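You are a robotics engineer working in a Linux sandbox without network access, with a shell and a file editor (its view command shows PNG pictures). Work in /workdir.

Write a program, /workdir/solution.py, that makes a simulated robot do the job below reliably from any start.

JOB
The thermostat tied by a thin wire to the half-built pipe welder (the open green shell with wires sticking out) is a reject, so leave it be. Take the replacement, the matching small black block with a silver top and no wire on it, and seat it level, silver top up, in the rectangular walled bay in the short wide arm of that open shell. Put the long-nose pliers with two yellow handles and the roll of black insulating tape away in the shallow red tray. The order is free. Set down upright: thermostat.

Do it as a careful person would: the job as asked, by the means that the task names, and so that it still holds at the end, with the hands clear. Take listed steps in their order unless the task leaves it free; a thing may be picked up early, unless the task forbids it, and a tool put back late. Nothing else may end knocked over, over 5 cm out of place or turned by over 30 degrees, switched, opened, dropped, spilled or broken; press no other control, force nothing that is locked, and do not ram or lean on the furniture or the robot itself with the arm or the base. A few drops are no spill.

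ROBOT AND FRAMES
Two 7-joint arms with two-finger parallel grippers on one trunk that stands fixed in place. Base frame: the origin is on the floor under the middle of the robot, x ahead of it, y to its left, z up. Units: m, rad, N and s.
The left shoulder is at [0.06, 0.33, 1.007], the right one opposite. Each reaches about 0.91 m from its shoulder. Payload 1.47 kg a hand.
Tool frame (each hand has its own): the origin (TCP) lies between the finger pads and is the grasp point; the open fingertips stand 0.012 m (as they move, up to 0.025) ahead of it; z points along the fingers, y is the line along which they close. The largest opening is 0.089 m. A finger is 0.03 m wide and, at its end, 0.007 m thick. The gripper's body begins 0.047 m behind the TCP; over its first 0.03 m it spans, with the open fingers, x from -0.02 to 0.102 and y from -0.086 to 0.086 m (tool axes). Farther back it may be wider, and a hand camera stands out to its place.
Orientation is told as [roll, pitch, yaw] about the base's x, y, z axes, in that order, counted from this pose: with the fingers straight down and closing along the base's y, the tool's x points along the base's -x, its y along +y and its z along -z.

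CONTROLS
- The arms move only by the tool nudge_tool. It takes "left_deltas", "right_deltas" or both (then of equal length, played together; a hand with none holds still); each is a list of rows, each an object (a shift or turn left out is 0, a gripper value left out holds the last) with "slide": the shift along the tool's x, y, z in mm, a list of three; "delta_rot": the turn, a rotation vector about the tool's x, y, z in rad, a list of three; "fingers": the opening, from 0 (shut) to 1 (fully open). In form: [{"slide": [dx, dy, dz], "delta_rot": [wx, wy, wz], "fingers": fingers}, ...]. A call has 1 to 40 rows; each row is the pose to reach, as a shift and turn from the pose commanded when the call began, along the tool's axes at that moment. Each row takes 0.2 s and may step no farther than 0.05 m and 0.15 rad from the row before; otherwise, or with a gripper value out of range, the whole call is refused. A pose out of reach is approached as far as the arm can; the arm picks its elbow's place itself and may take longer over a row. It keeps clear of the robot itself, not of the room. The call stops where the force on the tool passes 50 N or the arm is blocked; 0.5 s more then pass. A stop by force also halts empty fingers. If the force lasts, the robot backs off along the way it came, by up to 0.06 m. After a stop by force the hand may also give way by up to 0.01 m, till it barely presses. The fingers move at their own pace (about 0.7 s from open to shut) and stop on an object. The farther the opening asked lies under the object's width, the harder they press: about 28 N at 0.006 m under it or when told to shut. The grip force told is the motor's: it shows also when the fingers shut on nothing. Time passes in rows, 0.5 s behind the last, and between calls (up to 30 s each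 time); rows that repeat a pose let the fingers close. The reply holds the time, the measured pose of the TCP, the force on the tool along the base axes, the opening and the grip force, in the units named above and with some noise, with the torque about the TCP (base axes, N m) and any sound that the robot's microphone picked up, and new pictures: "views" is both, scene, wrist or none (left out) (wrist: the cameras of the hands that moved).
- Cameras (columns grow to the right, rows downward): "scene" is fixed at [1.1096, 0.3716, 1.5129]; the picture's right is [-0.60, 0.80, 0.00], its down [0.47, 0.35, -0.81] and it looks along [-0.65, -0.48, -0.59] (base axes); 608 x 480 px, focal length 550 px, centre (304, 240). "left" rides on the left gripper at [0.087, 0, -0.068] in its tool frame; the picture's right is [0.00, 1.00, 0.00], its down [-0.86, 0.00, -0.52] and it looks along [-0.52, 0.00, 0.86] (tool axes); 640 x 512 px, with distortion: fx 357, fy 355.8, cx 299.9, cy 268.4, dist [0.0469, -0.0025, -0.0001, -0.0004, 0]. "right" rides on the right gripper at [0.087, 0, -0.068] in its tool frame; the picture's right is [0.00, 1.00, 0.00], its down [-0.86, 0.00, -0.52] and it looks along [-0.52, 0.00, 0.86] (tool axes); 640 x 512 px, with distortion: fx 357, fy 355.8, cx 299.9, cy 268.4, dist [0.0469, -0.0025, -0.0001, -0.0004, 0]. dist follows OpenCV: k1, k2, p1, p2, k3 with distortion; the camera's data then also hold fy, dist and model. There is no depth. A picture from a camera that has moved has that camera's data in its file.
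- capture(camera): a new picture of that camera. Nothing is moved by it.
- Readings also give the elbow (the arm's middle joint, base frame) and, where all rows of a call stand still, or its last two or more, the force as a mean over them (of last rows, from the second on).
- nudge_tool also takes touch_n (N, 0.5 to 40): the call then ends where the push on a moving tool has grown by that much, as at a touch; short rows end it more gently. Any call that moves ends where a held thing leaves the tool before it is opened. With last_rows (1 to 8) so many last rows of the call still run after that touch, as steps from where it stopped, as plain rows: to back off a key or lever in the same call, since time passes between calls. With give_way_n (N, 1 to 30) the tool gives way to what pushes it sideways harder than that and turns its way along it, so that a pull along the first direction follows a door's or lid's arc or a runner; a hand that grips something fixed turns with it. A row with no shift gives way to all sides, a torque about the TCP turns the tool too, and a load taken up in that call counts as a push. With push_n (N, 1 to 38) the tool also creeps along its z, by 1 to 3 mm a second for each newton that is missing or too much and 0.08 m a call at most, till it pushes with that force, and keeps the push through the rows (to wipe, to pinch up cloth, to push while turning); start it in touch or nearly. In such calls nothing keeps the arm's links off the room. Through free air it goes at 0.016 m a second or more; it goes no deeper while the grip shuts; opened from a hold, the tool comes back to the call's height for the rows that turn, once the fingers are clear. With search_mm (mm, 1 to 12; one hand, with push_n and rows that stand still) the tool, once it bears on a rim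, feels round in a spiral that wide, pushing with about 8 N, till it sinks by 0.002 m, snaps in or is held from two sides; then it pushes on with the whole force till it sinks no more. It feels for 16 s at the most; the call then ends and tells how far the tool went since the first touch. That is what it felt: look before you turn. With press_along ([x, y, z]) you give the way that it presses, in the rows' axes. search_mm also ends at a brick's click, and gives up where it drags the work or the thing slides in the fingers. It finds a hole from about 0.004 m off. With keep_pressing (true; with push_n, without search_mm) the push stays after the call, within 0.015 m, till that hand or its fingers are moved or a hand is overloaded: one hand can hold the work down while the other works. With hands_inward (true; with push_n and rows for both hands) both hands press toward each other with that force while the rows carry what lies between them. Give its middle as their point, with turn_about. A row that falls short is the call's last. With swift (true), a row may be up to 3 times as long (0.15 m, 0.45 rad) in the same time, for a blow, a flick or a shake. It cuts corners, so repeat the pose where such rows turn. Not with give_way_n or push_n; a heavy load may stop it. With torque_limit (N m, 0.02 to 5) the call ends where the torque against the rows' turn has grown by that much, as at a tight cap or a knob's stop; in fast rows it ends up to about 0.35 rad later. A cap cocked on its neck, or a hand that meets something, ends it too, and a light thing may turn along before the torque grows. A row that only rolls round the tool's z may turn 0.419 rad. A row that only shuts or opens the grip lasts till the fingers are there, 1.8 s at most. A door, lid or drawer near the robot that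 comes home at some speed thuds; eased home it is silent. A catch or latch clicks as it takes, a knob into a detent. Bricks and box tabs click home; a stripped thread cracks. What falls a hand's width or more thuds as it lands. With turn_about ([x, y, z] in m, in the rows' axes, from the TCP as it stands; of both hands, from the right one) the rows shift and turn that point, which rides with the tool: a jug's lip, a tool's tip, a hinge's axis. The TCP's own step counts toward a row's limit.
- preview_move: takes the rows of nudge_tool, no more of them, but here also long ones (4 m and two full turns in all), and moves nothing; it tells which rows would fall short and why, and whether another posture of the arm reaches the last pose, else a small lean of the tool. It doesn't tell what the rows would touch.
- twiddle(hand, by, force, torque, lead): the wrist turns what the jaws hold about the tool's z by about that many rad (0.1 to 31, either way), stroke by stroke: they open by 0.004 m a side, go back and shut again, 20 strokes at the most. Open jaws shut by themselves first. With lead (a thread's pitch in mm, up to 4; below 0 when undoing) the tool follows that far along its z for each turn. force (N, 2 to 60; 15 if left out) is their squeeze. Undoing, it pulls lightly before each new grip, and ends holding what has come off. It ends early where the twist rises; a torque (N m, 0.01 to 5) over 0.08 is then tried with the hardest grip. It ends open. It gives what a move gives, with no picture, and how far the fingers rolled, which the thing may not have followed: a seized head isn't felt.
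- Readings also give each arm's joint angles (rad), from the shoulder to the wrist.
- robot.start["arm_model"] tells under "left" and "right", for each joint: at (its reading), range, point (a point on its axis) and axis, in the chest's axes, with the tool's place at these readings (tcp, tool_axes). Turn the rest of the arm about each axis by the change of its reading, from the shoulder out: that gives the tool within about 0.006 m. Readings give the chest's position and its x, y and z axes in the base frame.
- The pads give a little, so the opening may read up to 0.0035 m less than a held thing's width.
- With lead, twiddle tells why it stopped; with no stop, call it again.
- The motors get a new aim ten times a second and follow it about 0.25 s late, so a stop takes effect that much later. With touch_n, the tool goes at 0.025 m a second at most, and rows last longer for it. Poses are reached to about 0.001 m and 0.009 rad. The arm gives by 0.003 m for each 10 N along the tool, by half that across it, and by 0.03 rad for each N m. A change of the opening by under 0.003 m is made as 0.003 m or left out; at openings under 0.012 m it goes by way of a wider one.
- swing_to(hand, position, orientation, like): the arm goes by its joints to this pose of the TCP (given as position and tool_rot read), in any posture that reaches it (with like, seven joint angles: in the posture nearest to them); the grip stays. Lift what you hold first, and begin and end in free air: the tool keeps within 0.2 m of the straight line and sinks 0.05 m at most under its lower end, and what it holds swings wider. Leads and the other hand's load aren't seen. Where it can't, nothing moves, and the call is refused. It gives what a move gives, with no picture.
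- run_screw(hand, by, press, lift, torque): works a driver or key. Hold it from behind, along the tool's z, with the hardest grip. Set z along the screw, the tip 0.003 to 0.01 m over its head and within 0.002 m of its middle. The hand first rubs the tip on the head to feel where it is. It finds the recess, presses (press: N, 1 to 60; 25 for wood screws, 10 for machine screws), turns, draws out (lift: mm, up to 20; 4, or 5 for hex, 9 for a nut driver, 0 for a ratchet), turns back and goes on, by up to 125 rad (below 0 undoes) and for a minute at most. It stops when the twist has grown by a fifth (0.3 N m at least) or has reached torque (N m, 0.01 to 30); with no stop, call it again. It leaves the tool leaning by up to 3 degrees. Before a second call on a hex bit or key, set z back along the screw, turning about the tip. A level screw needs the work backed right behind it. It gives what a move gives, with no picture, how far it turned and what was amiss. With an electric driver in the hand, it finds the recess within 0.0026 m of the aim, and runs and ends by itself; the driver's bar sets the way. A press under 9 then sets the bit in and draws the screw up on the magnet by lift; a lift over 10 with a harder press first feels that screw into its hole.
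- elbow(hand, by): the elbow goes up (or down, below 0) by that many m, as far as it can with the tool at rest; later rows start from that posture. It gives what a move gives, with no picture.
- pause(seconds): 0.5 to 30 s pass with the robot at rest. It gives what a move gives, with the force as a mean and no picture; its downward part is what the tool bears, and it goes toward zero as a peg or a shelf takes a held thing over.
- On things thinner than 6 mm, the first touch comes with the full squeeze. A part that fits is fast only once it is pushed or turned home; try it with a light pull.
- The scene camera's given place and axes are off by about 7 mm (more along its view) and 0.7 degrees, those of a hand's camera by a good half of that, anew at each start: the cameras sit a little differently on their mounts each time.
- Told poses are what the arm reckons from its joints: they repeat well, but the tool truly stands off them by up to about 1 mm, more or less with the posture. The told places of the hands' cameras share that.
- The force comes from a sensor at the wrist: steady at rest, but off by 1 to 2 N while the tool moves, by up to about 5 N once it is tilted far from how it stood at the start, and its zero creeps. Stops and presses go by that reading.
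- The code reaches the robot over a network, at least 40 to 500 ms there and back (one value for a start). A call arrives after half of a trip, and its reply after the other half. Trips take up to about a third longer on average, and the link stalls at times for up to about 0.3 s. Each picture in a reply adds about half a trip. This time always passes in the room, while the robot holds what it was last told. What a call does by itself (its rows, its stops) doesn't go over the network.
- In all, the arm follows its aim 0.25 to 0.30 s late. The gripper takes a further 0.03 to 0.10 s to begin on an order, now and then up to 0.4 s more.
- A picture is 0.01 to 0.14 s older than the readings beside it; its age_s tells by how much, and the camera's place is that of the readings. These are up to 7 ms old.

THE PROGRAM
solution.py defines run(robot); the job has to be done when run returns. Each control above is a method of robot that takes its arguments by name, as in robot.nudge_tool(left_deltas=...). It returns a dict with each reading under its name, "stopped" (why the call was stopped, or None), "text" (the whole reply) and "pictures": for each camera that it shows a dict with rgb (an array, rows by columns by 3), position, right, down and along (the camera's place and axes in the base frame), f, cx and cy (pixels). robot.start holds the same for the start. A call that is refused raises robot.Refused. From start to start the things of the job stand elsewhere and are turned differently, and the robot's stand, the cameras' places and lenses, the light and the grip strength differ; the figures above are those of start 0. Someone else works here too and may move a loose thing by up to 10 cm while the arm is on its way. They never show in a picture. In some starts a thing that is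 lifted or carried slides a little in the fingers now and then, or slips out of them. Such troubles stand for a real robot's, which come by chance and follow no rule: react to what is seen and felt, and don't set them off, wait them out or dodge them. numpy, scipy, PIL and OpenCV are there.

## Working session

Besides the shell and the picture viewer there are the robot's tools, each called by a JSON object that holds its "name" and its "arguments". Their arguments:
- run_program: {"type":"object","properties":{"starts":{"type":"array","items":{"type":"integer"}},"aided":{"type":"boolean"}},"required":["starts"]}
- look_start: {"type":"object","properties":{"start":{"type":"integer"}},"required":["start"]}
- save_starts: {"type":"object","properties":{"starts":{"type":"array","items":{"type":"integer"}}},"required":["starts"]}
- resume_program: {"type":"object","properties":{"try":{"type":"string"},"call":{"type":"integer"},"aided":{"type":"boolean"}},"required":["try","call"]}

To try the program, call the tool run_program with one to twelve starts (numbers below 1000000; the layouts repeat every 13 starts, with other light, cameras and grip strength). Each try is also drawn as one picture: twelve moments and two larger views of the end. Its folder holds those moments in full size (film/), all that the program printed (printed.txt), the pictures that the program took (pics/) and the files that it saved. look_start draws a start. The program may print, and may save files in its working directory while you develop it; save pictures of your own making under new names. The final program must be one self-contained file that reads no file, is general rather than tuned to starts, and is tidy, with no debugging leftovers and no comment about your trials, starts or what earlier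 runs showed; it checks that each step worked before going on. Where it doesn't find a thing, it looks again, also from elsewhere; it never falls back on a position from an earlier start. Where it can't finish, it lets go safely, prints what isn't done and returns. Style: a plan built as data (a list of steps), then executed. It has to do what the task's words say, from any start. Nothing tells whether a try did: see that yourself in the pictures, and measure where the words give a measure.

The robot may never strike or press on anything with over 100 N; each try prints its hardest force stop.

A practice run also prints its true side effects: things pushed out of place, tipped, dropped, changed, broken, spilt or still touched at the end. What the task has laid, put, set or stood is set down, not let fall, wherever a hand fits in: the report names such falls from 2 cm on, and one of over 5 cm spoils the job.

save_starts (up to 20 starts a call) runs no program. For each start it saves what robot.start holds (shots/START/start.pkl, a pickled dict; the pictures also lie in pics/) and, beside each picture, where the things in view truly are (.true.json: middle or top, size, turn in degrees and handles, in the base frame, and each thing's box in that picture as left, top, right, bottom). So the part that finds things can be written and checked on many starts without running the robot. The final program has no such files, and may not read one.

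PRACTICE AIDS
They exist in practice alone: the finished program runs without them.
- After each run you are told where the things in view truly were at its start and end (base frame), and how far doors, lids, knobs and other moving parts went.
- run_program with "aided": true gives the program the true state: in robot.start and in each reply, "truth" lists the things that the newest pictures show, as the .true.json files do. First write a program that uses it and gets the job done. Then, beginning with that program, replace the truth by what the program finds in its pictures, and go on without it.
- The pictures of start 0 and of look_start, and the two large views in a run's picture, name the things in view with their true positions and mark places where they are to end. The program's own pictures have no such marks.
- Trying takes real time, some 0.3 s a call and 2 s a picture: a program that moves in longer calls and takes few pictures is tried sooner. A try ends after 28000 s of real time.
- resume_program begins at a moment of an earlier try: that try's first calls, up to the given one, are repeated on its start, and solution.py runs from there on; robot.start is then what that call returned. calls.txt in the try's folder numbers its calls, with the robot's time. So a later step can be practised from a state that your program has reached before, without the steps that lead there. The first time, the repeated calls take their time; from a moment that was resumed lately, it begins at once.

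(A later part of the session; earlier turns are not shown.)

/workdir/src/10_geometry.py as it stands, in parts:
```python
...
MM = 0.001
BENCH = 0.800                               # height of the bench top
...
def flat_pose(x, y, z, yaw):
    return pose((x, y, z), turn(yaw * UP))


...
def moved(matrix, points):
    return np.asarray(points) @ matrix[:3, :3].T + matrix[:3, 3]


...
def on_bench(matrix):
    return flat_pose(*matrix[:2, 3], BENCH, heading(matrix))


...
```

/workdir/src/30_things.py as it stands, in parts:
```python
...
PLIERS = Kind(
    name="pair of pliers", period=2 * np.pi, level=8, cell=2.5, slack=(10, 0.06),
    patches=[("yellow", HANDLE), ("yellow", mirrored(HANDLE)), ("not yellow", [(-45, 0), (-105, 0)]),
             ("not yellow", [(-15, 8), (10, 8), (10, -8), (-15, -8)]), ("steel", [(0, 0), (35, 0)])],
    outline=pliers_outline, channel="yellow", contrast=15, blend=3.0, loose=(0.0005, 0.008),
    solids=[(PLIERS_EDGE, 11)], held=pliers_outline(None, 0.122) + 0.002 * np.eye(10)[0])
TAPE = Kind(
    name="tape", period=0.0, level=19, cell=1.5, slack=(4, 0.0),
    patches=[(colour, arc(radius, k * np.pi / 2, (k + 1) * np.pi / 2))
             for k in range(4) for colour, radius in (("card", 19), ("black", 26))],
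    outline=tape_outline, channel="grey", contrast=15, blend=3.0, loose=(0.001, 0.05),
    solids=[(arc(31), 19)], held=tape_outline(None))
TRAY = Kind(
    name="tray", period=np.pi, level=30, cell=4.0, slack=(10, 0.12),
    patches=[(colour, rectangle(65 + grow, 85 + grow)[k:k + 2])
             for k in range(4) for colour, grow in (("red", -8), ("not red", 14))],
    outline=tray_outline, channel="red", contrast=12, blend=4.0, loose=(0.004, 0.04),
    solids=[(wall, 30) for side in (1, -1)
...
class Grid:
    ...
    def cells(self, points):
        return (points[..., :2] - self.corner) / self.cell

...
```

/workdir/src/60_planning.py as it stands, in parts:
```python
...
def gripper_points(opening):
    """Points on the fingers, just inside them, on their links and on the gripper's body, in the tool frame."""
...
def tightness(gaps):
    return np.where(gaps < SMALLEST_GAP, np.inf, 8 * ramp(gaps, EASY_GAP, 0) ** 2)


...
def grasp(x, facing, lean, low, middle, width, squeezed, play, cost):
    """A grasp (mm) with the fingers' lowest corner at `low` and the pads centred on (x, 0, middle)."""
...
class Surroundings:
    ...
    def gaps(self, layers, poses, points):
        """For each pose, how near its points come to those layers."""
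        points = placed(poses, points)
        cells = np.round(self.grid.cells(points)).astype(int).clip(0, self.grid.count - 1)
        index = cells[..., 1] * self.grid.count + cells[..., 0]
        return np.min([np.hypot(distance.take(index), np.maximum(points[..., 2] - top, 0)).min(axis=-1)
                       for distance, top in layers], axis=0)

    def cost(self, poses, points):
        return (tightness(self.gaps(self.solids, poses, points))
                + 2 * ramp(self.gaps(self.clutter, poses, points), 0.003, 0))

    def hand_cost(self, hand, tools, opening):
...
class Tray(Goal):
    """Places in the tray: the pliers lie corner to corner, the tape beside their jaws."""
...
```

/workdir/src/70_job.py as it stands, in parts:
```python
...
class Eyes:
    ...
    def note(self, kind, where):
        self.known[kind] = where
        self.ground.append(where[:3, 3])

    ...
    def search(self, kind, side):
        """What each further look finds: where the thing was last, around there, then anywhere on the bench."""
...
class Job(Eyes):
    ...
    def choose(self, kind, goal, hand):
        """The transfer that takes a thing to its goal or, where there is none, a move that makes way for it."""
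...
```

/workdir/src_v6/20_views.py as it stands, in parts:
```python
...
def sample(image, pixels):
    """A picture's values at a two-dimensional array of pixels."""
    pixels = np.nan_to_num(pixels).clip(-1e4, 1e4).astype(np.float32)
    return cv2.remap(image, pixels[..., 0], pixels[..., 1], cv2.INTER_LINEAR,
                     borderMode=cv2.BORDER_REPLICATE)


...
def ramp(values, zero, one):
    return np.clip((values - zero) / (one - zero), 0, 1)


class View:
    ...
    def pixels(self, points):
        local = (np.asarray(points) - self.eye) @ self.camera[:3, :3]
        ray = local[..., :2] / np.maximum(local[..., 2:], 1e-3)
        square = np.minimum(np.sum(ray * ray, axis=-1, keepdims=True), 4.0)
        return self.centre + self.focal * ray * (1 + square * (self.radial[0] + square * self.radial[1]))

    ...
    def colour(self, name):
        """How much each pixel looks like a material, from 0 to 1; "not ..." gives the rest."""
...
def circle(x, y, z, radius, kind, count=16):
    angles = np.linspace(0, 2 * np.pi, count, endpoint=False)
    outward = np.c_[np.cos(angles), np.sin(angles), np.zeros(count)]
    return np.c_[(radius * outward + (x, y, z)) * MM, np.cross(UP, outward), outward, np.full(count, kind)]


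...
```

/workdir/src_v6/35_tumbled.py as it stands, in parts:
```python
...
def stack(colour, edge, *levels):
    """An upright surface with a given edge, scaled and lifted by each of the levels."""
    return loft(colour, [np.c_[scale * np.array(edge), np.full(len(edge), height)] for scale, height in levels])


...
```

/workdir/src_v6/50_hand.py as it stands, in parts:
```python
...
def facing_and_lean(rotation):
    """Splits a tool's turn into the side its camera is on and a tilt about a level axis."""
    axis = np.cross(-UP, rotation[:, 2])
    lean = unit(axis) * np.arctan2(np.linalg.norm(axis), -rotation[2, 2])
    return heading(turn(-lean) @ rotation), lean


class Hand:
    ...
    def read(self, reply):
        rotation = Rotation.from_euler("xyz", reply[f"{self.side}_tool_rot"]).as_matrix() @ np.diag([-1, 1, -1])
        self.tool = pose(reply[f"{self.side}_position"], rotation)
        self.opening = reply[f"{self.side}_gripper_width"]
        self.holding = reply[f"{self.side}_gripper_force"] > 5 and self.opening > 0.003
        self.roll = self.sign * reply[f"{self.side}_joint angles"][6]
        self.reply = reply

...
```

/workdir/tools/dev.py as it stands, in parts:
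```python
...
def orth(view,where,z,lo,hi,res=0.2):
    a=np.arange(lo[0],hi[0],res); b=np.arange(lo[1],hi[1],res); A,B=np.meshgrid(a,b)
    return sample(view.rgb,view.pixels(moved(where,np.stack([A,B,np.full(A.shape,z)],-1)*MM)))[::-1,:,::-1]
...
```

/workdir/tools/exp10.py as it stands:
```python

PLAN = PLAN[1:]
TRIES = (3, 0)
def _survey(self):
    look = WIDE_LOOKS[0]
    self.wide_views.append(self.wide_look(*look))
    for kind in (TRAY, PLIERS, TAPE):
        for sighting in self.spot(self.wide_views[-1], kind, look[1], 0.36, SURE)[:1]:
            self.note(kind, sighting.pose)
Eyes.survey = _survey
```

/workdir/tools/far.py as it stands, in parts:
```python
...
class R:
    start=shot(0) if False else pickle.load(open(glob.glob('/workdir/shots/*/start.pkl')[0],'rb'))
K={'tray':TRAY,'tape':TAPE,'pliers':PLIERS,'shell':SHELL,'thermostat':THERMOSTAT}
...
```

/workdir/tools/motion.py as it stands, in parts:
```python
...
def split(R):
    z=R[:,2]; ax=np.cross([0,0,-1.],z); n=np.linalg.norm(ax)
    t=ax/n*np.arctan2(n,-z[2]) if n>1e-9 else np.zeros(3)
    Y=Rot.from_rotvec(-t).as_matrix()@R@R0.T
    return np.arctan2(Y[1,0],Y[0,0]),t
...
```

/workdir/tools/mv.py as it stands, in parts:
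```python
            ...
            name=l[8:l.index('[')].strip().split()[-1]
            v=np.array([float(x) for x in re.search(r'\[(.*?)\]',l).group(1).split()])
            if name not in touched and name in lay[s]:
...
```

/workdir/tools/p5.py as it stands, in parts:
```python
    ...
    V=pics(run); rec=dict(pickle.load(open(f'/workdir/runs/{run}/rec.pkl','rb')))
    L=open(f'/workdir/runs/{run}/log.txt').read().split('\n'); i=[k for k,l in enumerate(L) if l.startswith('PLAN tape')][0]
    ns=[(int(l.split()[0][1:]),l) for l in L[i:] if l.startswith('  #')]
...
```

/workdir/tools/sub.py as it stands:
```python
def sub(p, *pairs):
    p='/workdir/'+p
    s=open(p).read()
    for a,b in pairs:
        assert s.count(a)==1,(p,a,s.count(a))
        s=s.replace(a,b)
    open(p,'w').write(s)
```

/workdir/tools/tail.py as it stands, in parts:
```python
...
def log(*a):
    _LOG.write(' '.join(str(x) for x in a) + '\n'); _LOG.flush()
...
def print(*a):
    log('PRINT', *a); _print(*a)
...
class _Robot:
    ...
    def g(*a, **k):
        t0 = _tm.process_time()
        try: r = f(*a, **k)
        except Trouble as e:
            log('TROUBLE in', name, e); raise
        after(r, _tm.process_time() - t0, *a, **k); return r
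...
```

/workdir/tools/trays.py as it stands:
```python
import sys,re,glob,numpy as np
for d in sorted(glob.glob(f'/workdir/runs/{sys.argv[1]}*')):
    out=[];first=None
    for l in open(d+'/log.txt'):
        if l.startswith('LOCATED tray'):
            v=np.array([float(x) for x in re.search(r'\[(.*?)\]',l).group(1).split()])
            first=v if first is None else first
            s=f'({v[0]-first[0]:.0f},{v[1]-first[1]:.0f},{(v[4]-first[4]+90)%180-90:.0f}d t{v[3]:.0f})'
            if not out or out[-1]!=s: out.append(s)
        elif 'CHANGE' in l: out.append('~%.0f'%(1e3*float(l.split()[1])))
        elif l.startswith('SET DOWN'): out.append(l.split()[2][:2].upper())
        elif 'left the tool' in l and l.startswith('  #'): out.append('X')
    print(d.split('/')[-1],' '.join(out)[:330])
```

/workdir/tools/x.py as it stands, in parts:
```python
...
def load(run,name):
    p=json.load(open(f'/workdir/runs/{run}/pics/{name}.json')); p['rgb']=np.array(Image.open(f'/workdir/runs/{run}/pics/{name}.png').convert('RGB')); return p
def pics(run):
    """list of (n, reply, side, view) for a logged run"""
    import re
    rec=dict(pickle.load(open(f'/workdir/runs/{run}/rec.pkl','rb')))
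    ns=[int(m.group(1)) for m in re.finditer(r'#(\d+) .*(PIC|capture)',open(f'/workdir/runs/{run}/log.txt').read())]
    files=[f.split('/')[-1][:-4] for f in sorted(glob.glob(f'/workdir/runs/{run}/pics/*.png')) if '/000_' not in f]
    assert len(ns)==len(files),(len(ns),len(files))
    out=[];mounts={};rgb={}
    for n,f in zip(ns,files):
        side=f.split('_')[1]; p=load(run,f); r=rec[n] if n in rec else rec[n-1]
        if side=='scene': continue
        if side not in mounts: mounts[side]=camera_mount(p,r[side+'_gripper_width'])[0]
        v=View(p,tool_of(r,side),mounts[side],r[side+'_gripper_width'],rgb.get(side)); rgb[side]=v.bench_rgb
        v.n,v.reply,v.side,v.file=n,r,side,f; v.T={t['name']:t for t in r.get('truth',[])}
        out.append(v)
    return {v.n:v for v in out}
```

View /workdir/view/a.png

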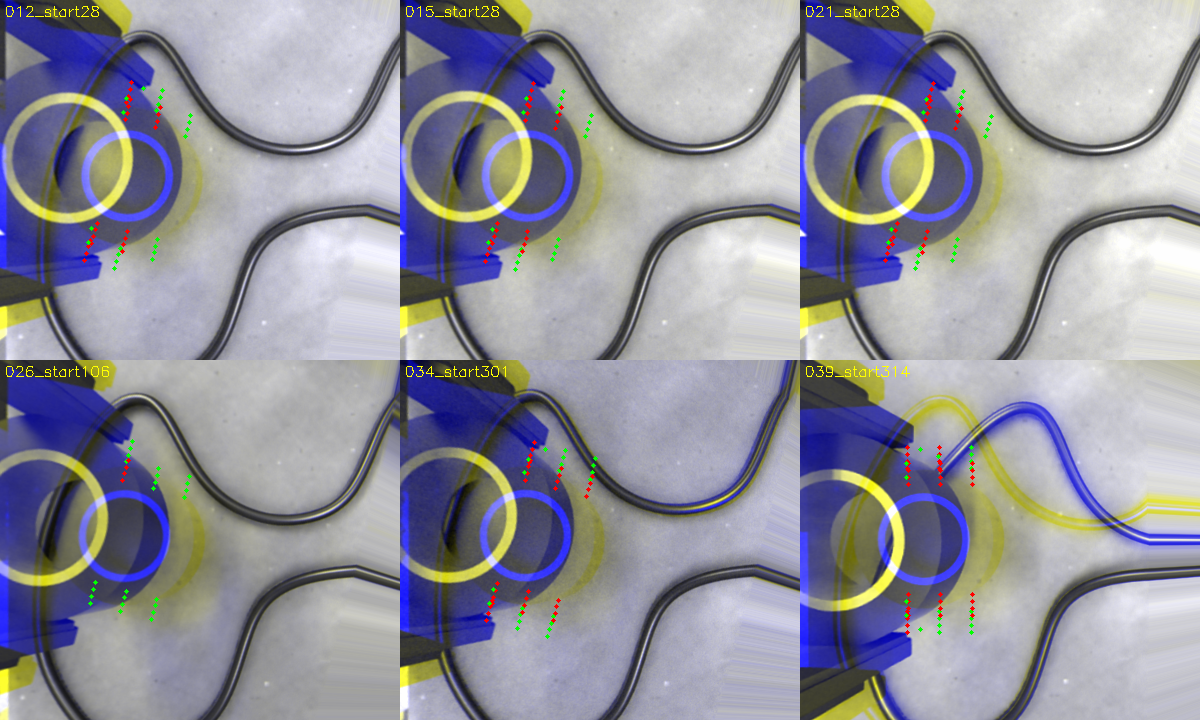

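```bash
cd /workdir; for r in 039_start324 039_start314 039_start337; do echo $r; grep -B9 -A0 "PRINT.*did not close" runs/$r/log.txt | sed -e 's/ q \[[^]]*\] el [0-9.]*//' | cut -c1-170 | grep -v "^PLAN"; done; grep -l "did not close on the p" runs/0[23]*/printed.txt
```

```text
039_start324
  #23 72.2 nudge r n=5 [0.6472, -0.0458, 0.8818] w 0.0612 0.1 F [-0.4, 0.2, 0.0]  PIC 
    refit pair of pliers support 0.84 moved [ 0.3  0.2 -0.1  0.  -2.1 -1.9] TRUE [0.684, -0.035, 0.805] yaw -176.0 tilt 1 [0.71, -0.041, 0.801]
  #24 73.3 nudge r n=2 [0.6561, -0.0452, 0.858] w 0.0612 0.1 F [-0.7, -0.1, 0.6]   
  #25 75.2 nudge r n=6 [0.6556, -0.0447, 0.8282] w 0.0612 0.1 F [-0.5, 0.1, 0.1] touch  
  #26 76.7 nudge r n=6 [0.656, -0.0453, 0.8246] w 0.0615 0.4 F [-0.4, 0.2, 0.4] touch  stopped in row 5 (right hand): the force on the tool changed by as much as was aske
  #27 77.5 nudge r n=1 [0.6548, -0.0459, 0.8268] w 0.0615 0.1 F [-0.5, 0.0, 0.0]   
  #28 78.7 nudge r n=1 [0.6547, -0.0446, 0.8285] w 0.0092 28.7 F [-0.2, 1.3, 2.8]   
  #29 79.9 nudge r n=1 [0.6541, -0.0448, 0.8265] w 0.0508 0.2 F [-0.7, 0.2, 0.9]   
PRINT put the long-nose pliers in the red tray: the fingers did not close on the pair of pliers; looking again
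039_start314
  #39 142.2 nudge r n=7 [0.5693, -0.0879, 0.8783] w 0.0608 0.0 F [-0.2, -0.5, 0.3]  PIC 
    refit pair of pliers support 0.86 moved [ 0.  -0.1 -0.1  0.2 -1.9 -2.6] TRUE [0.618, -0.08, 0.805] yaw 180.0 tilt 0 [0.644, -0.088, 0.8]
  #40 143.6 nudge r n=2 [0.5847, -0.0875, 0.859] w 0.0608 0.1 F [-0.3, -0.1, 0.2]   
  #41 145.9 nudge r n=7 [0.5849, -0.0884, 0.829] w 0.0608 0.0 F [-0.6, -0.9, 0.7] touch  
  #42 147.8 nudge r n=7 [0.5852, -0.0882, 0.8258] w 0.0608 0.3 F [-0.2, -0.3, 0.9] touch  stopped in row 6 (right hand): the force on the tool changed by as much as was a
  #43 148.8 nudge r n=1 [0.5837, -0.0876, 0.828] w 0.0608 0.1 F [-0.1, -0.7, 0.4]   
  #44 150.8 nudge r n=1 [0.584, -0.0871, 0.83] w 0.0228 26.2 F [0.2, 0.2, 2.9]    heard: thud
  #45 152.1 nudge r n=1 [0.5833, -0.0884, 0.8275] w 0.0504 0.0 F [-0.5, -0.3, 0.2]   
PRINT put the long-nose pliers in the red tray: the fingers did not close on the pair of pliers; looking again
039_start337
  #50 148.9 nudge r n=7 [0.6298, -0.0477, 0.8785] w 0.0616 0.1 F [0.0, -0.2, 1.1]  PIC 
    refit pair of pliers support 0.86 moved [ 0.1 -0.6 -0.   0.2  0.2 -2.9] TRUE [0.684, -0.035, 0.805] yaw -176.0 tilt 1 [0.71, -0.041, 0.801]
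  #51 150.2 nudge r n=2 [0.6461, -0.0458, 0.8588] w 0.0616 0.1 F [0.2, -0.1, 1.0]   
  #52 152.1 nudge r n=6 [0.6452, -0.0469, 0.829] w 0.0616 0.0 F [0.2, -0.1, 1.2] touch  
  #53 154.0 nudge r n=6 [0.6452, -0.0465, 0.8262] w 0.0616 0.3 F [0.6, -0.5, 1.8] touch  stopped in row 6 (right hand): the force on the tool changed by as much as was as
  #54 154.9 nudge r n=1 [0.6429, -0.0468, 0.8282] w 0.0616 0.1 F [0.0, -0.2, 1.0]   
  #55 156.2 nudge r n=1 [0.6432, -0.0472, 0.8295] w 0.0092 27.5 F [-1.4, -1.4, 3.7]   
  #56 157.6 nudge r n=1 [0.6435, -0.0471, 0.8279] w 0.0512 0.2 F [0.0, -0.2, 1.4]   
PRINT put the long-nose pliers in the red tray: the fingers did not close on the pair of pliers; looking again
runs/039_start314/printed.txt
runs/039_start324/printed.txt
runs/039_start337/printed.txt
```

```bash
cd /workdir; python - <<'EOF'
import sys; sys.path.insert(0,'tools')
from sub import sub
sub('src/60_planning.py',("""        return (tightness(self.gaps(self.solids, poses, points))
                + 2 * ramp(self.gaps(self.clutter, poses, points), 0.003, 0))
""","""        loose = self.gaps(self.clutter, poses, points)
        return tightness(self.gaps(self.solids, poses, points)) + ramp(loose, 0.003, 0) + 2 * ramp(loose, 0.009, 0)
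"""))
EOF
cd tools; cat > p6.py <<'EOF'
from x import *
import re
K={'tray':TRAY,'tape':TAPE,'pliers':PLIERS}
class R: start=pickle.load(open(glob.glob('/workdir/shots/*/start.pkl')[0],'rb'))
ims=[]
for run in sys.argv[1:]:
    V=pics(run); L=open(f'/workdir/runs/{run}/log.txt').read().split('\n'); i=[k for k,l in enumerate(L) if l.startswith('PLAN tape')][0]
    n=[int(l.split()[0][1:]) for l in L[:i] if l.startswith('  #')][-1]
    job=Job(R); hand=job.hands['right']; lay=pickle.load(open('lay.pkl','rb'))[int(run.split('start')[1])%13]
    for l in L[:i]:
        if l.startswith('LOCATED'): lay[l[8:l.index('[')].strip().split()[-1]]=[float(x) for x in re.search(r'\[(.*?)\]',l).group(1).split()]
    for name in K: v=lay[name]; job.note(K[name],flat_pose(v[0]*MM,v[1]*MM,BENCH,np.radians(v[4])))
    ks=[k for k in sorted(V) if k<=n]; job.wide_views=[V[k] for k in ks[:2]]; job.close_views=[V[k] for k in ks[-3:]]
    p=job.choose(TAPE,Tray(),hand); tool=p.start@p.grasp.tool; P=gripper_points(p.grasp.opening)
    print(run,L[i][:80],'| now',round(p.cost,1),p.grasp.pads*1e3,p.grasp.opening,'facing',np.degrees(facing_and_lean(tool[:3,:3])[0]).round(),'gap',(1e3*p.room.gaps(p.room.clutter,tool,P)).round(1))
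    C=on_bench(job.known[TAPE]); C[:3,:3]=np.eye(3)
    im=np.ascontiguousarray(orth(V[n],C,3.5,(-90,-90),(90,90),0.5).clip(0,255).astype(np.uint8)); P=moved(tool,P)
    for q in (P[P[:,2]<BENCH+.016]-C[:3,3])/MM: cv2.circle(im,(int((q[0]+90)/.5),int((90-q[1])/.5)),2,(0,255,0) if q[2]>8 else (0,0,255),-1)
    ims.append(im)
cv2.imwrite('/workdir/view/a.png',np.hstack(ims))
EOF
python p6.py 039_start314 034_start301 026_start106
```

```text
039_start314 PLAN tape right Tray cost 14.6 pads [ 0.  0. 11.] open 78 lean 6>6 tilt 0>1 star | now 6.5 [ 0.  0. 11.] 0.078 facing -15.0 gap 7.2
034_start301 PLAN tape right Tray cost 7.8 pads [ 0.  0. 11.] open 78 lean 6>7 tilt 0>1 start | now 6.7 [ 0.  0. 11.] 0.078 facing 0.0 gap 7.3
026_start106 PLAN tape right Tray cost 6.7 pads [ 0.   0.  13.8] open 78 lean 6>7 tilt 0>1 st | now 7.2 [ 0.  0. 11.] 0.078 facing 0.0 gap 7.2
```

View /workdir/view/a.png

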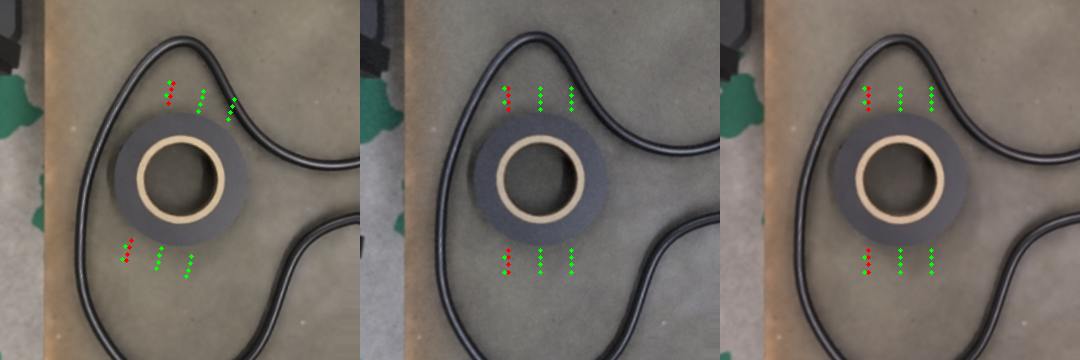

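```bash
cd /workdir/tools; cat >> p6.py <<'EOF'
    
EOF
python - <<'EOF'
s=open('/workdir/tools/p6.py').read()
s=s.replace("    ims.append(im)\n","""    g=p.room.grid; a=np.arange(-90,90,.5); A,B=np.meshgrid(a,a[::-1]); W=moved(C,np.stack([A,B,0*A+4],-1)*MM)
    d=sample(p.room.clutter[0][0],g.cells(W)); im2=im.copy(); im2[d<0.0005]=(255,0,255)
    b=(255*sample(V[n].colour('bench'),V[n].pixels(W))).astype(np.uint8)
    ims.append(np.vstack([im2,np.dstack([b]*3)]))
""")
open('/workdir/tools/p6.py','w').write(s)
EOF
python p6.py 039_start314 034_start301 026_start106
```

```text
039_start314 PLAN tape right Tray cost 14.6 pads [ 0.  0. 11.] open 78 lean 6>6 tilt 0>1 star | now 6.5 [ 0.  0. 11.] 0.078 facing -15.0 gap 7.2
034_start301 PLAN tape right Tray cost 7.8 pads [ 0.  0. 11.] open 78 lean 6>7 tilt 0>1 start | now 6.7 [ 0.  0. 11.] 0.078 facing 0.0 gap 7.3
026_start106 PLAN tape right Tray cost 6.7 pads [ 0.   0.  13.8] open 78 lean 6>7 tilt 0>1 st | now 7.2 [ 0.  0. 11.] 0.078 facing 0.0 gap 7.2
```

View /workdir/view/a.png

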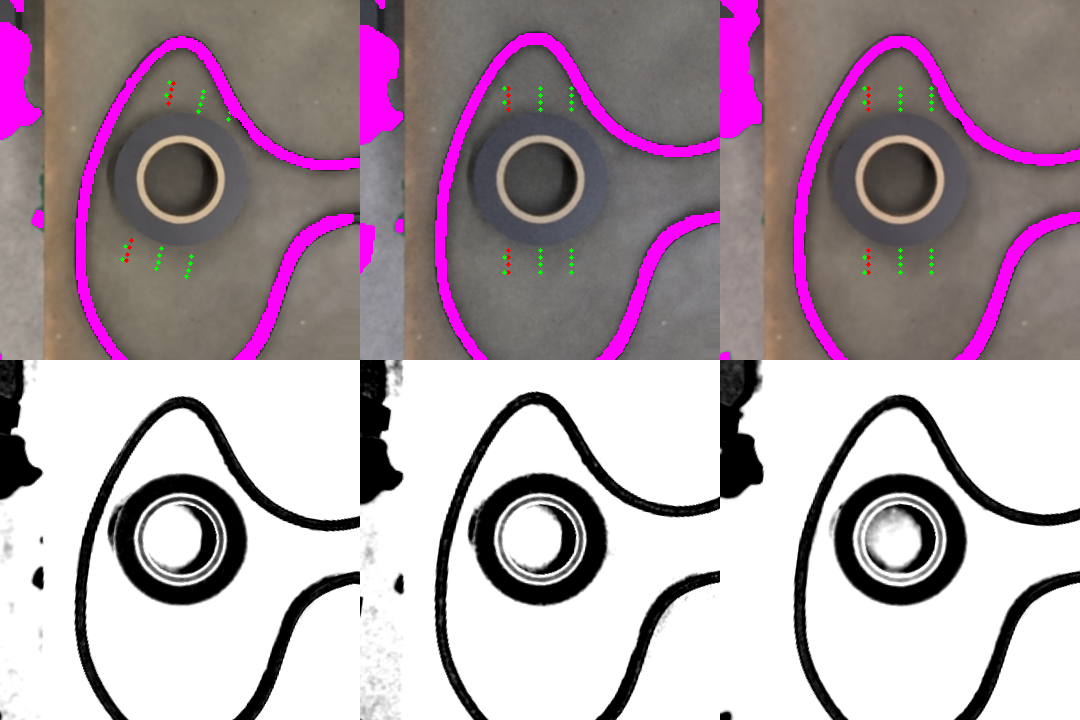

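```bash
cd /workdir; sed -i 's/^TRIES = (3, 0)/TRIES = (6, 0)/' tools/exp10.py; cat src/*.py tools/tail.py tools/exp10.py > solution.py; python -m py_compile solution.py
```

```text
(no output)
```

{"name": "run_program", "arguments": {"starts": [1302,1315,1328,1341,1354,1367,1380,1393], "aided": true}}

```text
start 1302: the simulator could not run this start; take another

start 1315: the program ran to its end; ended at 204 s after 62 calls; force stops 0; side effects: none; picture: runs/041_start1315/film.png
truly, at the start (base frame, m): spare thermostat middle [0.532, 0.051, 0.815], turned -93.0 degrees; thermostat bay of the half-built welder top [0.532, 0.229, 0.802], turned -73.0 degrees; long-nose pliers middle [0.621, -0.081, 0.805], turned 179.0 degrees; thermostat tray middle [0.72, -0.214, 0.816], turned -20.0 degrees; insulating tape middle [0.569, -0.4, 0.809], turned -118.0 degrees; cord brown core middle [0.561, 0.207, 0.822]; black lamp link middle [0.555, 0.231, 0.813]; short red lamp lead middle [0.565, 0.247, 0.826]; short lead sleeve middle [0.569, 0.255, 0.829], turned -23.0 degrees; cord grommet middle [0.616, 0.106, 0.808], turned -76.0 degrees; half-built pipe welder middle [0.539, 0.222, 0.82], turned -73.0 degrees; cord blue core middle [0.609, 0.197, 0.823]; long red lamp lead middle [0.602, 0.216, 0.825]; splice sleeve middle [0.618, 0.213, 0.827], turned -23.0 degrees; rubber band middle [0.541, 0.295, 0.822]; long-nose pliers moving arm middle [0.593, -0.102, 0.805], turned to 0.0 degrees (shut 0.0, open -14.0)
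truly, at the end (base frame, m): spare thermostat middle [0.532, 0.051, 0.815], turned -93.0 degrees; thermostat bay of the half-built welder top [0.532, 0.229, 0.802], turned -73.0 degrees; long-nose pliers middle [0.727, -0.205, 0.812], turned -139.0 degrees; thermostat tray middle [0.74, -0.208, 0.816], turned -20.0 degrees; insulating tape middle [0.725, -0.16, 0.814], turned -174.0 degrees; bubble wrap middle [0.538, 0.322, 0.82], its own corners [[0.542, 0.369, 0.817], [0.562, 0.295, 0.827], [0.58, 0.283, 0.826], [0.55, 0.365, 0.809]], 44% lying open; steel stand foot middle [0.572, 0.423, 0.809], turned -63.0 degrees; taped sheet of dot stickers middle [0.487, 0.41, 0.768], its own corners [[0.477, 0.43, 0.748], [0.477, 0.39, 0.748], [0.498, 0.39, 0.788], [0.498, 0.43, 0.788]], 53% lying open; rubber band middle [0.541, 0.295, 0.822]; wide sleeve middle [0.593, 0.394, 0.801], turned -33.0 degrees; flat heat sink middle [0.618, 0.458, 0.808], turned 36.0 degrees; half-built pipe welder middle [0.539, 0.222, 0.82], turned -73.0 degrees; smoothing paddle middle [0.616, 0.474, 0.82], turned 44.0 degrees; solder wire middle [0.644, 0.425, 0.82]; bossed heat sink middle [0.633, 0.424, 0.809], turned 45.0 degrees; short lead sleeve middle [0.569, 0.255, 0.829], turned -23.0 degrees
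truly, parts that move: long-nose pliers moving arm turns from 0 (shut) to -14 (open) degrees: 0 at the start, -14 to 0 on the way, -5.3 at the end; finished welder dial turns from 0 (shut) to 240 (open) degrees: 0 at the start, 0 to 0 on the way, 0 at the end
done: put the insulating tape in the red tray
done: put the long-nose pliers in the red tray

start 1328: the program ran to its end; ended at 178 s after 55 calls; force stops 0; side effects: none; picture: runs/041_start1328/film.png
truly, at the start (base frame, m): spare thermostat middle [0.532, 0.051, 0.815], turned -93.0 degrees; thermostat bay of the half-built welder top [0.532, 0.229, 0.802], turned -73.0 degrees; long-nose pliers middle [0.621, -0.081, 0.805], turned 179.0 degrees; thermostat tray middle [0.729, -0.22, 0.817], turned -23.0 degrees; insulating tape middle [0.569, -0.4, 0.809], turned -118.0 degrees; cord brown core middle [0.561, 0.207, 0.822]; short red lamp lead middle [0.565, 0.247, 0.826]; short lead sleeve middle [0.569, 0.255, 0.829], turned -23.0 degrees; half-built pipe welder middle [0.539, 0.222, 0.82], turned -73.0 degrees; rubber band middle [0.541, 0.295, 0.822]; long red lamp lead middle [0.602, 0.216, 0.825]; cord blue core middle [0.609, 0.197, 0.823]; bubble wrap middle [0.538, 0.322, 0.82], its own corners [[0.542, 0.369, 0.817], [0.562, 0.295, 0.827], [0.58, 0.283, 0.826], [0.55, 0.365, 0.809]], 44% lying open; splice sleeve middle [0.618, 0.213, 0.827], turned -23.0 degrees; thermostat capillary middle [0.603, 0.263, 0.823]; long-nose pliers moving arm middle [0.593, -0.102, 0.805], turned to 0.0 degrees (shut 0.0, open -14.0)
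truly, at the end (base frame, m): spare thermostat middle [0.532, 0.051, 0.815], turned -93.0 degrees; thermostat bay of the half-built welder top [0.532, 0.229, 0.802], turned -73.0 degrees; long-nose pliers middle [0.736, -0.208, 0.815], turned -140.0 degrees; thermostat tray middle [0.728, -0.208, 0.817], turned -27.0 degrees; insulating tape middle [0.727, -0.172, 0.815], turned -84.0 degrees; rubber band middle [0.536, 0.521, 0.814]; bubble wrap middle [0.544, 0.497, 0.813], its own corners [[0.548, 0.451, 0.819], [0.512, 0.519, 0.822], [0.505, 0.514, 0.808], [0.542, 0.451, 0.808]], 39% lying open; wrapped heating plate middle [0.545, 0.504, 0.811], turned 118.0 degrees; bubble wrap middle [0.538, 0.322, 0.82], its own corners [[0.542, 0.369, 0.817], [0.562, 0.295, 0.827], [0.58, 0.283, 0.826], [0.55, 0.365, 0.809]], 44% lying open; steel stand foot middle [0.572, 0.423, 0.809], turned -63.0 degrees; taped sheet of dot stickers middle [0.487, 0.41, 0.768], its own corners [[0.477, 0.43, 0.748], [0.477, 0.39, 0.748], [0.498, 0.39, 0.788], [0.498, 0.43, 0.788]], 53% lying open; rubber band middle [0.541, 0.295, 0.822]; wide sleeve middle [0.593, 0.394, 0.801], turned -33.0 degrees; flat heat sink middle [0.6, 0.535, 0.808], turned 45.0 degrees; flat heat sink middle [0.618, 0.458, 0.808], turned 36.0 degrees; half-built pipe welder middle [0.539, 0.222, 0.82], turned -73.0 degrees
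truly, parts that move: long-nose pliers moving arm turns from 0 (shut) to -14 (open) degrees: 0 at the start, -14 to 0 on the way, 0 at the end; finished welder dial turns from 0 (shut) to 240 (open) degrees: 0 at the start, 0 to 0 on the way, 0 at the end
done: put the insulating tape in the red tray
done: put the long-nose pliers in the red tray

start 1341: the program ran to its end; ended at 154 s after 50 calls; force stops 0; side effects: none; picture: runs/041_start1341/film.png
truly, at the start (base frame, m): spare thermostat middle [0.532, 0.051, 0.815], turned -93.0 degrees; thermostat bay of the half-built welder top [0.532, 0.229, 0.802], turned -73.0 degrees; long-nose pliers middle [0.621, -0.081, 0.805], turned 179.0 degrees; thermostat tray middle [0.72, -0.214, 0.816], turned -20.0 degrees; insulating tape middle [0.569, -0.4, 0.809], turned -118.0 degrees; cord brown core middle [0.561, 0.207, 0.822]; black lamp link middle [0.555, 0.231, 0.813]; short red lamp lead middle [0.565, 0.247, 0.826]; short lead sleeve middle [0.569, 0.255, 0.829], turned -23.0 degrees; half-built pipe welder middle [0.539, 0.222, 0.82], turned -73.0 degrees; cord blue core middle [0.609, 0.197, 0.823]; cord grommet middle [0.616, 0.106, 0.808], turned -76.0 degrees; long red lamp lead middle [0.602, 0.216, 0.825]; splice sleeve middle [0.618, 0.213, 0.827], turned -23.0 degrees; rubber band middle [0.541, 0.295, 0.822]; wide sleeve middle [0.637, 0.128, 0.801], turned -137.0 degrees
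truly, at the end (base frame, m): spare thermostat middle [0.532, 0.051, 0.815], turned -93.0 degrees; thermostat bay of the half-built welder top [0.532, 0.229, 0.802], turned -73.0 degrees; long-nose pliers middle [0.727, -0.207, 0.813], turned -135.0 degrees; thermostat tray middle [0.727, -0.212, 0.816], turned -20.0 degrees; insulating tape middle [0.716, -0.171, 0.814], turned -169.0 degrees; bubble wrap middle [0.544, 0.497, 0.813], its own corners [[0.548, 0.451, 0.819], [0.512, 0.519, 0.822], [0.505, 0.514, 0.808], [0.542, 0.451, 0.808]], 39% lying open; wrapped heating plate middle [0.545, 0.504, 0.811], turned 118.0 degrees; bubble wrap middle [0.538, 0.322, 0.82], its own corners [[0.542, 0.369, 0.817], [0.562, 0.295, 0.827], [0.58, 0.283, 0.826], [0.55, 0.365, 0.809]], 44% lying open; steel stand foot middle [0.572, 0.423, 0.809], turned -63.0 degrees; taped sheet of dot stickers middle [0.487, 0.41, 0.768], its own corners [[0.477, 0.43, 0.748], [0.477, 0.39, 0.748], [0.498, 0.39, 0.788], [0.498, 0.43, 0.788]], 53% lying open; rubber band middle [0.541, 0.295, 0.822]; wide sleeve middle [0.593, 0.394, 0.801], turned -33.0 degrees; flat heat sink middle [0.618, 0.458, 0.808], turned 36.0 degrees; half-built pipe welder middle [0.539, 0.222, 0.82], turned -73.0 degrees; smoothing paddle middle [0.616, 0.474, 0.82], turned 44.0 degrees; solder wire middle [0.644, 0.425, 0.82]
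truly, parts that move: long-nose pliers moving arm turns from 0 (shut) to -14 (open) degrees: 0 at the start, -14 to 0 on the way, 0 at the end; finished welder dial turns from 0 (shut) to 240 (open) degrees: 0 at the start, 0 to 0 on the way, 0 at the end
done: put the insulating tape in the red tray
done: put the long-nose pliers in the red tray

start 1354: the program ran to its end; ended at 171 s after 54 calls; force stops 0; side effects: none; picture: runs/041_start1354/film.png
truly, at the start (base frame, m): spare thermostat middle [0.532, 0.051, 0.815], turned -93.0 degrees; thermostat bay of the half-built welder top [0.532, 0.229, 0.802], turned -73.0 degrees; long-nose pliers middle [0.621, -0.081, 0.805], turned 179.0 degrees; thermostat tray middle [0.73, -0.213, 0.817], turned -20.0 degrees; insulating tape middle [0.569, -0.4, 0.809], turned -118.0 degrees; cord brown core middle [0.561, 0.207, 0.822]; long-nose pliers moving arm middle [0.593, -0.102, 0.805], turned to 0.0 degrees (shut 0.0, open -14.0); black lamp link middle [0.555, 0.231, 0.813]; short red lamp lead middle [0.565, 0.247, 0.826]; short lead sleeve middle [0.569, 0.255, 0.829], turned -23.0 degrees; half-built pipe welder middle [0.539, 0.222, 0.82], turned -73.0 degrees; long red lamp lead middle [0.602, 0.216, 0.825]; cord blue core middle [0.609, 0.197, 0.823]; rubber band middle [0.541, 0.295, 0.822]; cord grommet middle [0.616, 0.106, 0.808], turned -76.0 degrees; splice sleeve middle [0.618, 0.213, 0.827], turned -23.0 degrees
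truly, at the end (base frame, m): spare thermostat middle [0.532, 0.051, 0.815], turned -93.0 degrees; thermostat bay of the half-built welder top [0.532, 0.229, 0.802], turned -73.0 degrees; long-nose pliers middle [0.732, -0.201, 0.812], turned -151.0 degrees; thermostat tray middle [0.729, -0.213, 0.816], turned -21.0 degrees; insulating tape middle [0.727, -0.157, 0.814], turned -179.0 degrees; bubble wrap middle [0.544, 0.497, 0.813], its own corners [[0.548, 0.451, 0.819], [0.512, 0.519, 0.822], [0.505, 0.514, 0.808], [0.542, 0.451, 0.808]], 39% lying open; wrapped heating plate middle [0.545, 0.504, 0.811], turned 118.0 degrees; bubble wrap middle [0.538, 0.322, 0.82], its own corners [[0.542, 0.369, 0.817], [0.562, 0.295, 0.827], [0.58, 0.283, 0.826], [0.55, 0.365, 0.809]], 44% lying open; steel stand foot middle [0.572, 0.423, 0.809], turned -63.0 degrees; taped sheet of dot stickers middle [0.487, 0.41, 0.768], its own corners [[0.477, 0.43, 0.748], [0.477, 0.39, 0.748], [0.498, 0.39, 0.788], [0.498, 0.43, 0.788]], 53% lying open; rubber band middle [0.541, 0.295, 0.822]; wide sleeve middle [0.593, 0.394, 0.801], turned -33.0 degrees; flat heat sink middle [0.618, 0.458, 0.808], turned 36.0 degrees; half-built pipe welder middle [0.539, 0.222, 0.82], turned -73.0 degrees; smoothing paddle middle [0.616, 0.474, 0.82], turned 44.0 degrees; solder wire middle [0.644, 0.425, 0.82]
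truly, parts that move: long-nose pliers moving arm turns from 0 (shut) to -14 (open) degrees: 0 at the start, -14 to 0 on the way, 0 at the end; finished welder dial turns from 0 (shut) to 240 (open) degrees: 0 at the start, 0 to 0 on the way, 0 at the end
put the long-nose pliers in the red tray: the right arm stopped in row 6 (right hand): the held thing left the tool; the commanded pose is now the measured one; looking again
put the long-nose pliers in the red tray: the right arm stopped in row 9 (right hand): the held thing left the tool; the commanded pose is now the measured one; looking again
done: put the insulating tape in the red tray
done: put the long-nose pliers in the red tray

start 1367: the program ran to its end; ended at 150 s after 52 calls; force stops 0; side effects: none; picture: runs/041_start1367/film.png
truly, at the start (base frame, m): spare thermostat middle [0.532, 0.051, 0.815], turned -93.0 degrees; thermostat bay of the half-built welder top [0.532, 0.229, 0.802], turned -73.0 degrees; long-nose pliers middle [0.621, -0.08, 0.805], turned 180.0 degrees; thermostat tray middle [0.707, -0.196, 0.817], turned -20.0 degrees; insulating tape middle [0.569, -0.4, 0.809], turned -118.0 degrees; cord brown core middle [0.561, 0.207, 0.822]; black lamp link middle [0.555, 0.231, 0.813]; short red lamp lead middle [0.564, 0.248, 0.826]; short lead sleeve middle [0.569, 0.255, 0.829], turned -23.0 degrees; half-built pipe welder middle [0.539, 0.222, 0.82], turned -73.0 degrees; long red lamp lead middle [0.602, 0.216, 0.825]; cord blue core middle [0.609, 0.197, 0.823]; rubber band middle [0.541, 0.295, 0.822]; splice sleeve middle [0.618, 0.213, 0.827], turned -23.0 degrees; cord grommet middle [0.616, 0.106, 0.808], turned -76.0 degrees; bubble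 wrap middle [0.538, 0.322, 0.82], its own corners [[0.542, 0.369, 0.817], [0.562, 0.295, 0.827], [0.58, 0.283, 0.826], [0.55, 0.365, 0.809]], 44% lying open
truly, at the end (base frame, m): spare thermostat middle [0.532, 0.051, 0.815], turned -93.0 degrees; thermostat bay of the half-built welder top [0.532, 0.229, 0.802], turned -73.0 degrees; long-nose pliers middle [0.714, -0.193, 0.815], turned -136.0 degrees; thermostat tray middle [0.713, -0.197, 0.818], turned -24.0 degrees; insulating tape middle [0.709, -0.154, 0.815], turned -93.0 degrees; bubble wrap middle [0.544, 0.497, 0.813], its own corners [[0.548, 0.451, 0.819], [0.512, 0.519, 0.822], [0.505, 0.514, 0.808], [0.542, 0.451, 0.808]], 39% lying open; wrapped heating plate middle [0.545, 0.504, 0.811], turned 118.0 degrees; bubble wrap middle [0.538, 0.322, 0.82], its own corners [[0.542, 0.369, 0.817], [0.562, 0.295, 0.827], [0.58, 0.283, 0.826], [0.55, 0.365, 0.809]], 44% lying open; steel stand foot middle [0.572, 0.423, 0.809], turned -63.0 degrees; taped sheet of dot stickers middle [0.487, 0.411, 0.768], its own corners [[0.477, 0.431, 0.748], [0.477, 0.391, 0.748], [0.498, 0.391, 0.788], [0.498, 0.431, 0.788]], 53% lying open; rubber band middle [0.541, 0.295, 0.822]; wide sleeve middle [0.593, 0.394, 0.801], turned -33.0 degrees; flat heat sink middle [0.6, 0.536, 0.808], turned 45.0 degrees; flat heat sink middle [0.618, 0.458, 0.808], turned 36.0 degrees; half-built pipe welder middle [0.539, 0.222, 0.82], turned -73.0 degrees; smoothing paddle middle [0.616, 0.474, 0.82], turned 44.0 degrees
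truly, parts that move: long-nose pliers moving arm turns from 0 (shut) to -14 (open) degrees: 0 at the start, -14 to 0 on the way, 0 at the end; finished welder dial turns from 0 (shut) to 240 (open) degrees: 0 at the start, 0 to 0 on the way, 0 at the end
done: put the insulating tape in the red tray
done: put the long-nose pliers in the red tray

start 1380: the program ran to its end; ended at 182 s after 60 calls; force stops 0; side effects: none; picture: runs/041_start1380/film.png
truly, at the start (base frame, m): spare thermostat middle [0.532, 0.051, 0.815], turned -93.0 degrees; thermostat bay of the half-built welder top [0.532, 0.229, 0.802], turned -73.0 degrees; long-nose pliers middle [0.621, -0.08, 0.805], turned -179.0 degrees; thermostat tray middle [0.729, -0.191, 0.818], turned -27.0 degrees; insulating tape middle [0.569, -0.4, 0.809], turned -118.0 degrees; cord brown core middle [0.561, 0.207, 0.822]; short red lamp lead middle [0.565, 0.247, 0.826]; short lead sleeve middle [0.569, 0.255, 0.829], turned -23.0 degrees; half-built pipe welder middle [0.539, 0.222, 0.82], turned -73.0 degrees; long-nose pliers moving arm middle [0.593, -0.101, 0.805], turned to 0.0 degrees (shut 0.0, open -14.0); rubber band middle [0.541, 0.295, 0.822]; long red lamp lead middle [0.602, 0.216, 0.825]; cord blue core middle [0.609, 0.197, 0.823]; bubble wrap middle [0.538, 0.322, 0.82], its own corners [[0.542, 0.369, 0.817], [0.562, 0.295, 0.827], [0.58, 0.283, 0.826], [0.55, 0.365, 0.809]], 44% lying open; splice sleeve middle [0.618, 0.213, 0.827], turned -23.0 degrees; thermostat capillary middle [0.603, 0.263, 0.823]
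truly, at the end (base frame, m): spare thermostat middle [0.532, 0.051, 0.815], turned -93.0 degrees; thermostat bay of the half-built welder top [0.532, 0.229, 0.802], turned -73.0 degrees; long-nose pliers middle [0.709, -0.185, 0.815], turned -91.0 degrees; thermostat tray middle [0.729, -0.191, 0.818], turned -28.0 degrees; insulating tape middle [0.761, -0.165, 0.817], turned -96.0 degrees; rubber band middle [0.536, 0.521, 0.814]; bubble wrap middle [0.544, 0.497, 0.813], its own corners [[0.548, 0.451, 0.819], [0.512, 0.519, 0.822], [0.505, 0.514, 0.808], [0.542, 0.451, 0.808]], 39% lying open; wrapped heating plate middle [0.545, 0.504, 0.811], turned 118.0 degrees; bubble wrap middle [0.538, 0.322, 0.82], its own corners [[0.542, 0.369, 0.817], [0.562, 0.295, 0.827], [0.58, 0.283, 0.826], [0.55, 0.365, 0.809]], 44% lying open; steel stand foot middle [0.572, 0.423, 0.809], turned -63.0 degrees; taped sheet of dot stickers middle [0.487, 0.41, 0.768], its own corners [[0.477, 0.43, 0.748], [0.477, 0.39, 0.748], [0.498, 0.39, 0.788], [0.498, 0.43, 0.788]], 53% lying open; rubber band middle [0.541, 0.295, 0.822]; wide sleeve middle [0.593, 0.394, 0.801], turned -33.0 degrees; flat heat sink middle [0.6, 0.535, 0.808], turned 45.0 degrees; flat heat sink middle [0.618, 0.458, 0.808], turned 36.0 degrees; half-built pipe welder middle [0.539, 0.222, 0.82], turned -73.0 degrees
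truly, parts that move: long-nose pliers moving arm turns from 0 (shut) to -14 (open) degrees: 0 at the start, -14 to 0 on the way, 0 at the end; finished welder dial turns from 0 (shut) to 240 (open) degrees: 0 at the start, 0 to 0 on the way, 0 at the end
put the long-nose pliers in the red tray: the right arm stopped in row 7 (right hand): the held thing left the tool; the commanded pose is now the measured one; looking again
done: put the insulating tape in the red tray
done: put the long-nose pliers in the red tray

start 1393: the program ran to its end; ended at 145 s after 47 calls; force stops 0; side effects: none; picture: runs/041_start1393/film.png
truly, at the start (base frame, m): spare thermostat middle [0.532, 0.051, 0.815], turned -93.0 degrees; thermostat bay of the half-built welder top [0.532, 0.229, 0.802], turned -73.0 degrees; long-nose pliers middle [0.621, -0.081, 0.805], turned 179.0 degrees; thermostat tray middle [0.725, -0.209, 0.816], turned -19.0 degrees; insulating tape middle [0.569, -0.4, 0.809], turned -118.0 degrees; cord brown core middle [0.561, 0.207, 0.822]; short red lamp lead middle [0.565, 0.247, 0.826]; black lamp link middle [0.555, 0.231, 0.813]; short lead sleeve middle [0.569, 0.255, 0.829], turned -23.0 degrees; half-built pipe welder middle [0.539, 0.222, 0.82], turned -73.0 degrees; rubber band middle [0.541, 0.295, 0.822]; long red lamp lead middle [0.602, 0.216, 0.825]; cord blue core middle [0.609, 0.197, 0.823]; splice sleeve middle [0.618, 0.213, 0.827], turned -23.0 degrees; bubble wrap middle [0.538, 0.322, 0.82], its own corners [[0.542, 0.369, 0.817], [0.562, 0.295, 0.827], [0.58, 0.283, 0.826], [0.55, 0.365, 0.809]], 44% lying open; cord grommet middle [0.616, 0.106, 0.808], turned -76.0 degrees
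truly, at the end (base frame, m): spare thermostat middle [0.532, 0.051, 0.815], turned -93.0 degrees; thermostat bay of the half-built welder top [0.532, 0.229, 0.802], turned -73.0 degrees; long-nose pliers middle [0.725, -0.204, 0.813], turned -134.0 degrees; thermostat tray middle [0.726, -0.209, 0.816], turned -19.0 degrees; insulating tape middle [0.719, -0.165, 0.814], turned -168.0 degrees; rubber band middle [0.536, 0.521, 0.814]; bubble wrap middle [0.544, 0.497, 0.813], its own corners [[0.548, 0.451, 0.819], [0.512, 0.519, 0.822], [0.505, 0.514, 0.808], [0.542, 0.451, 0.808]], 39% lying open; wrapped heating plate middle [0.545, 0.504, 0.811], turned 118.0 degrees; bubble wrap middle [0.538, 0.322, 0.82], its own corners [[0.542, 0.369, 0.817], [0.562, 0.295, 0.827], [0.58, 0.283, 0.826], [0.55, 0.365, 0.809]], 44% lying open; steel stand foot middle [0.572, 0.423, 0.809], turned -63.0 degrees; taped sheet of dot stickers middle [0.487, 0.41, 0.768], its own corners [[0.477, 0.43, 0.748], [0.477, 0.39, 0.748], [0.498, 0.39, 0.788], [0.498, 0.43, 0.788]], 53% lying open; rubber band middle [0.541, 0.295, 0.822]; wide sleeve middle [0.593, 0.394, 0.801], turned -33.0 degrees; flat heat sink middle [0.6, 0.535, 0.808], turned 45.0 degrees; flat heat sink middle [0.618, 0.458, 0.808], turned 36.0 degrees; half-built pipe welder middle [0.539, 0.222, 0.82], turned -73.0 degrees
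truly, parts that move: long-nose pliers moving arm turns from 0 (shut) to -14 (open) degrees: 0 at the start, -14 to 0 on the way, 0 at the end; finished welder dial turns from 0 (shut) to 240 (open) degrees: 0 at the start, 0 to 0 on the way, 0 at the end
done: put the insulating tape in the red tray
done: put the long-nose pliers in the red tray
```

```bash
cd /workdir; python tools/trays.py 041
```

```text
041_start1315 (0,0,0d t1) TA ~0 (1,-1,-0d t1) PA ~37 ~3 ~0 (19,5,1d t1) (20,5,1d t1)
041_start1328 (0,0,0d t1) TA ~13 ~0 (-3,14,-4d t1) PA ~3 ~61 ~136 ~0 (-1,11,-4d t2)
041_start1341 (0,0,0d t1) TA ~0 (6,2,0d t1) (6,2,1d t1) PA ~1 ~0 (6,2,0d t1) (7,2,0d t1)
041_start1354 (0,0,0d t2) TA ~0 (0,0,0d t2) (-0,-0,-0d t1) X (-0,-0,0d t1) X (-1,0,-1d t1)
041_start1367 (0,0,0d t1) TA ~287 ~0 (4,-2,-2d t2) (4,-1,-2d t2) PA ~10 ~0 (6,-1,-4d t2)
041_start1380 (0,0,0d t2) TA ~0 (0,-0,-0d t2) (-0,-0,-0d t2) X (0,-0,-0d t2) PA ~10 ~0 (0,0,-1d t2) (1,0,-1d t2) (0,0,-1d t2)
041_start1393 (0,0,0d t1) TA ~0 (0,-0,-0d t1) (0,0,-0d t1) PA ~1 (1,0,-0d t1) (1,-0,-0d t1) (1,0,-0d t1)
```

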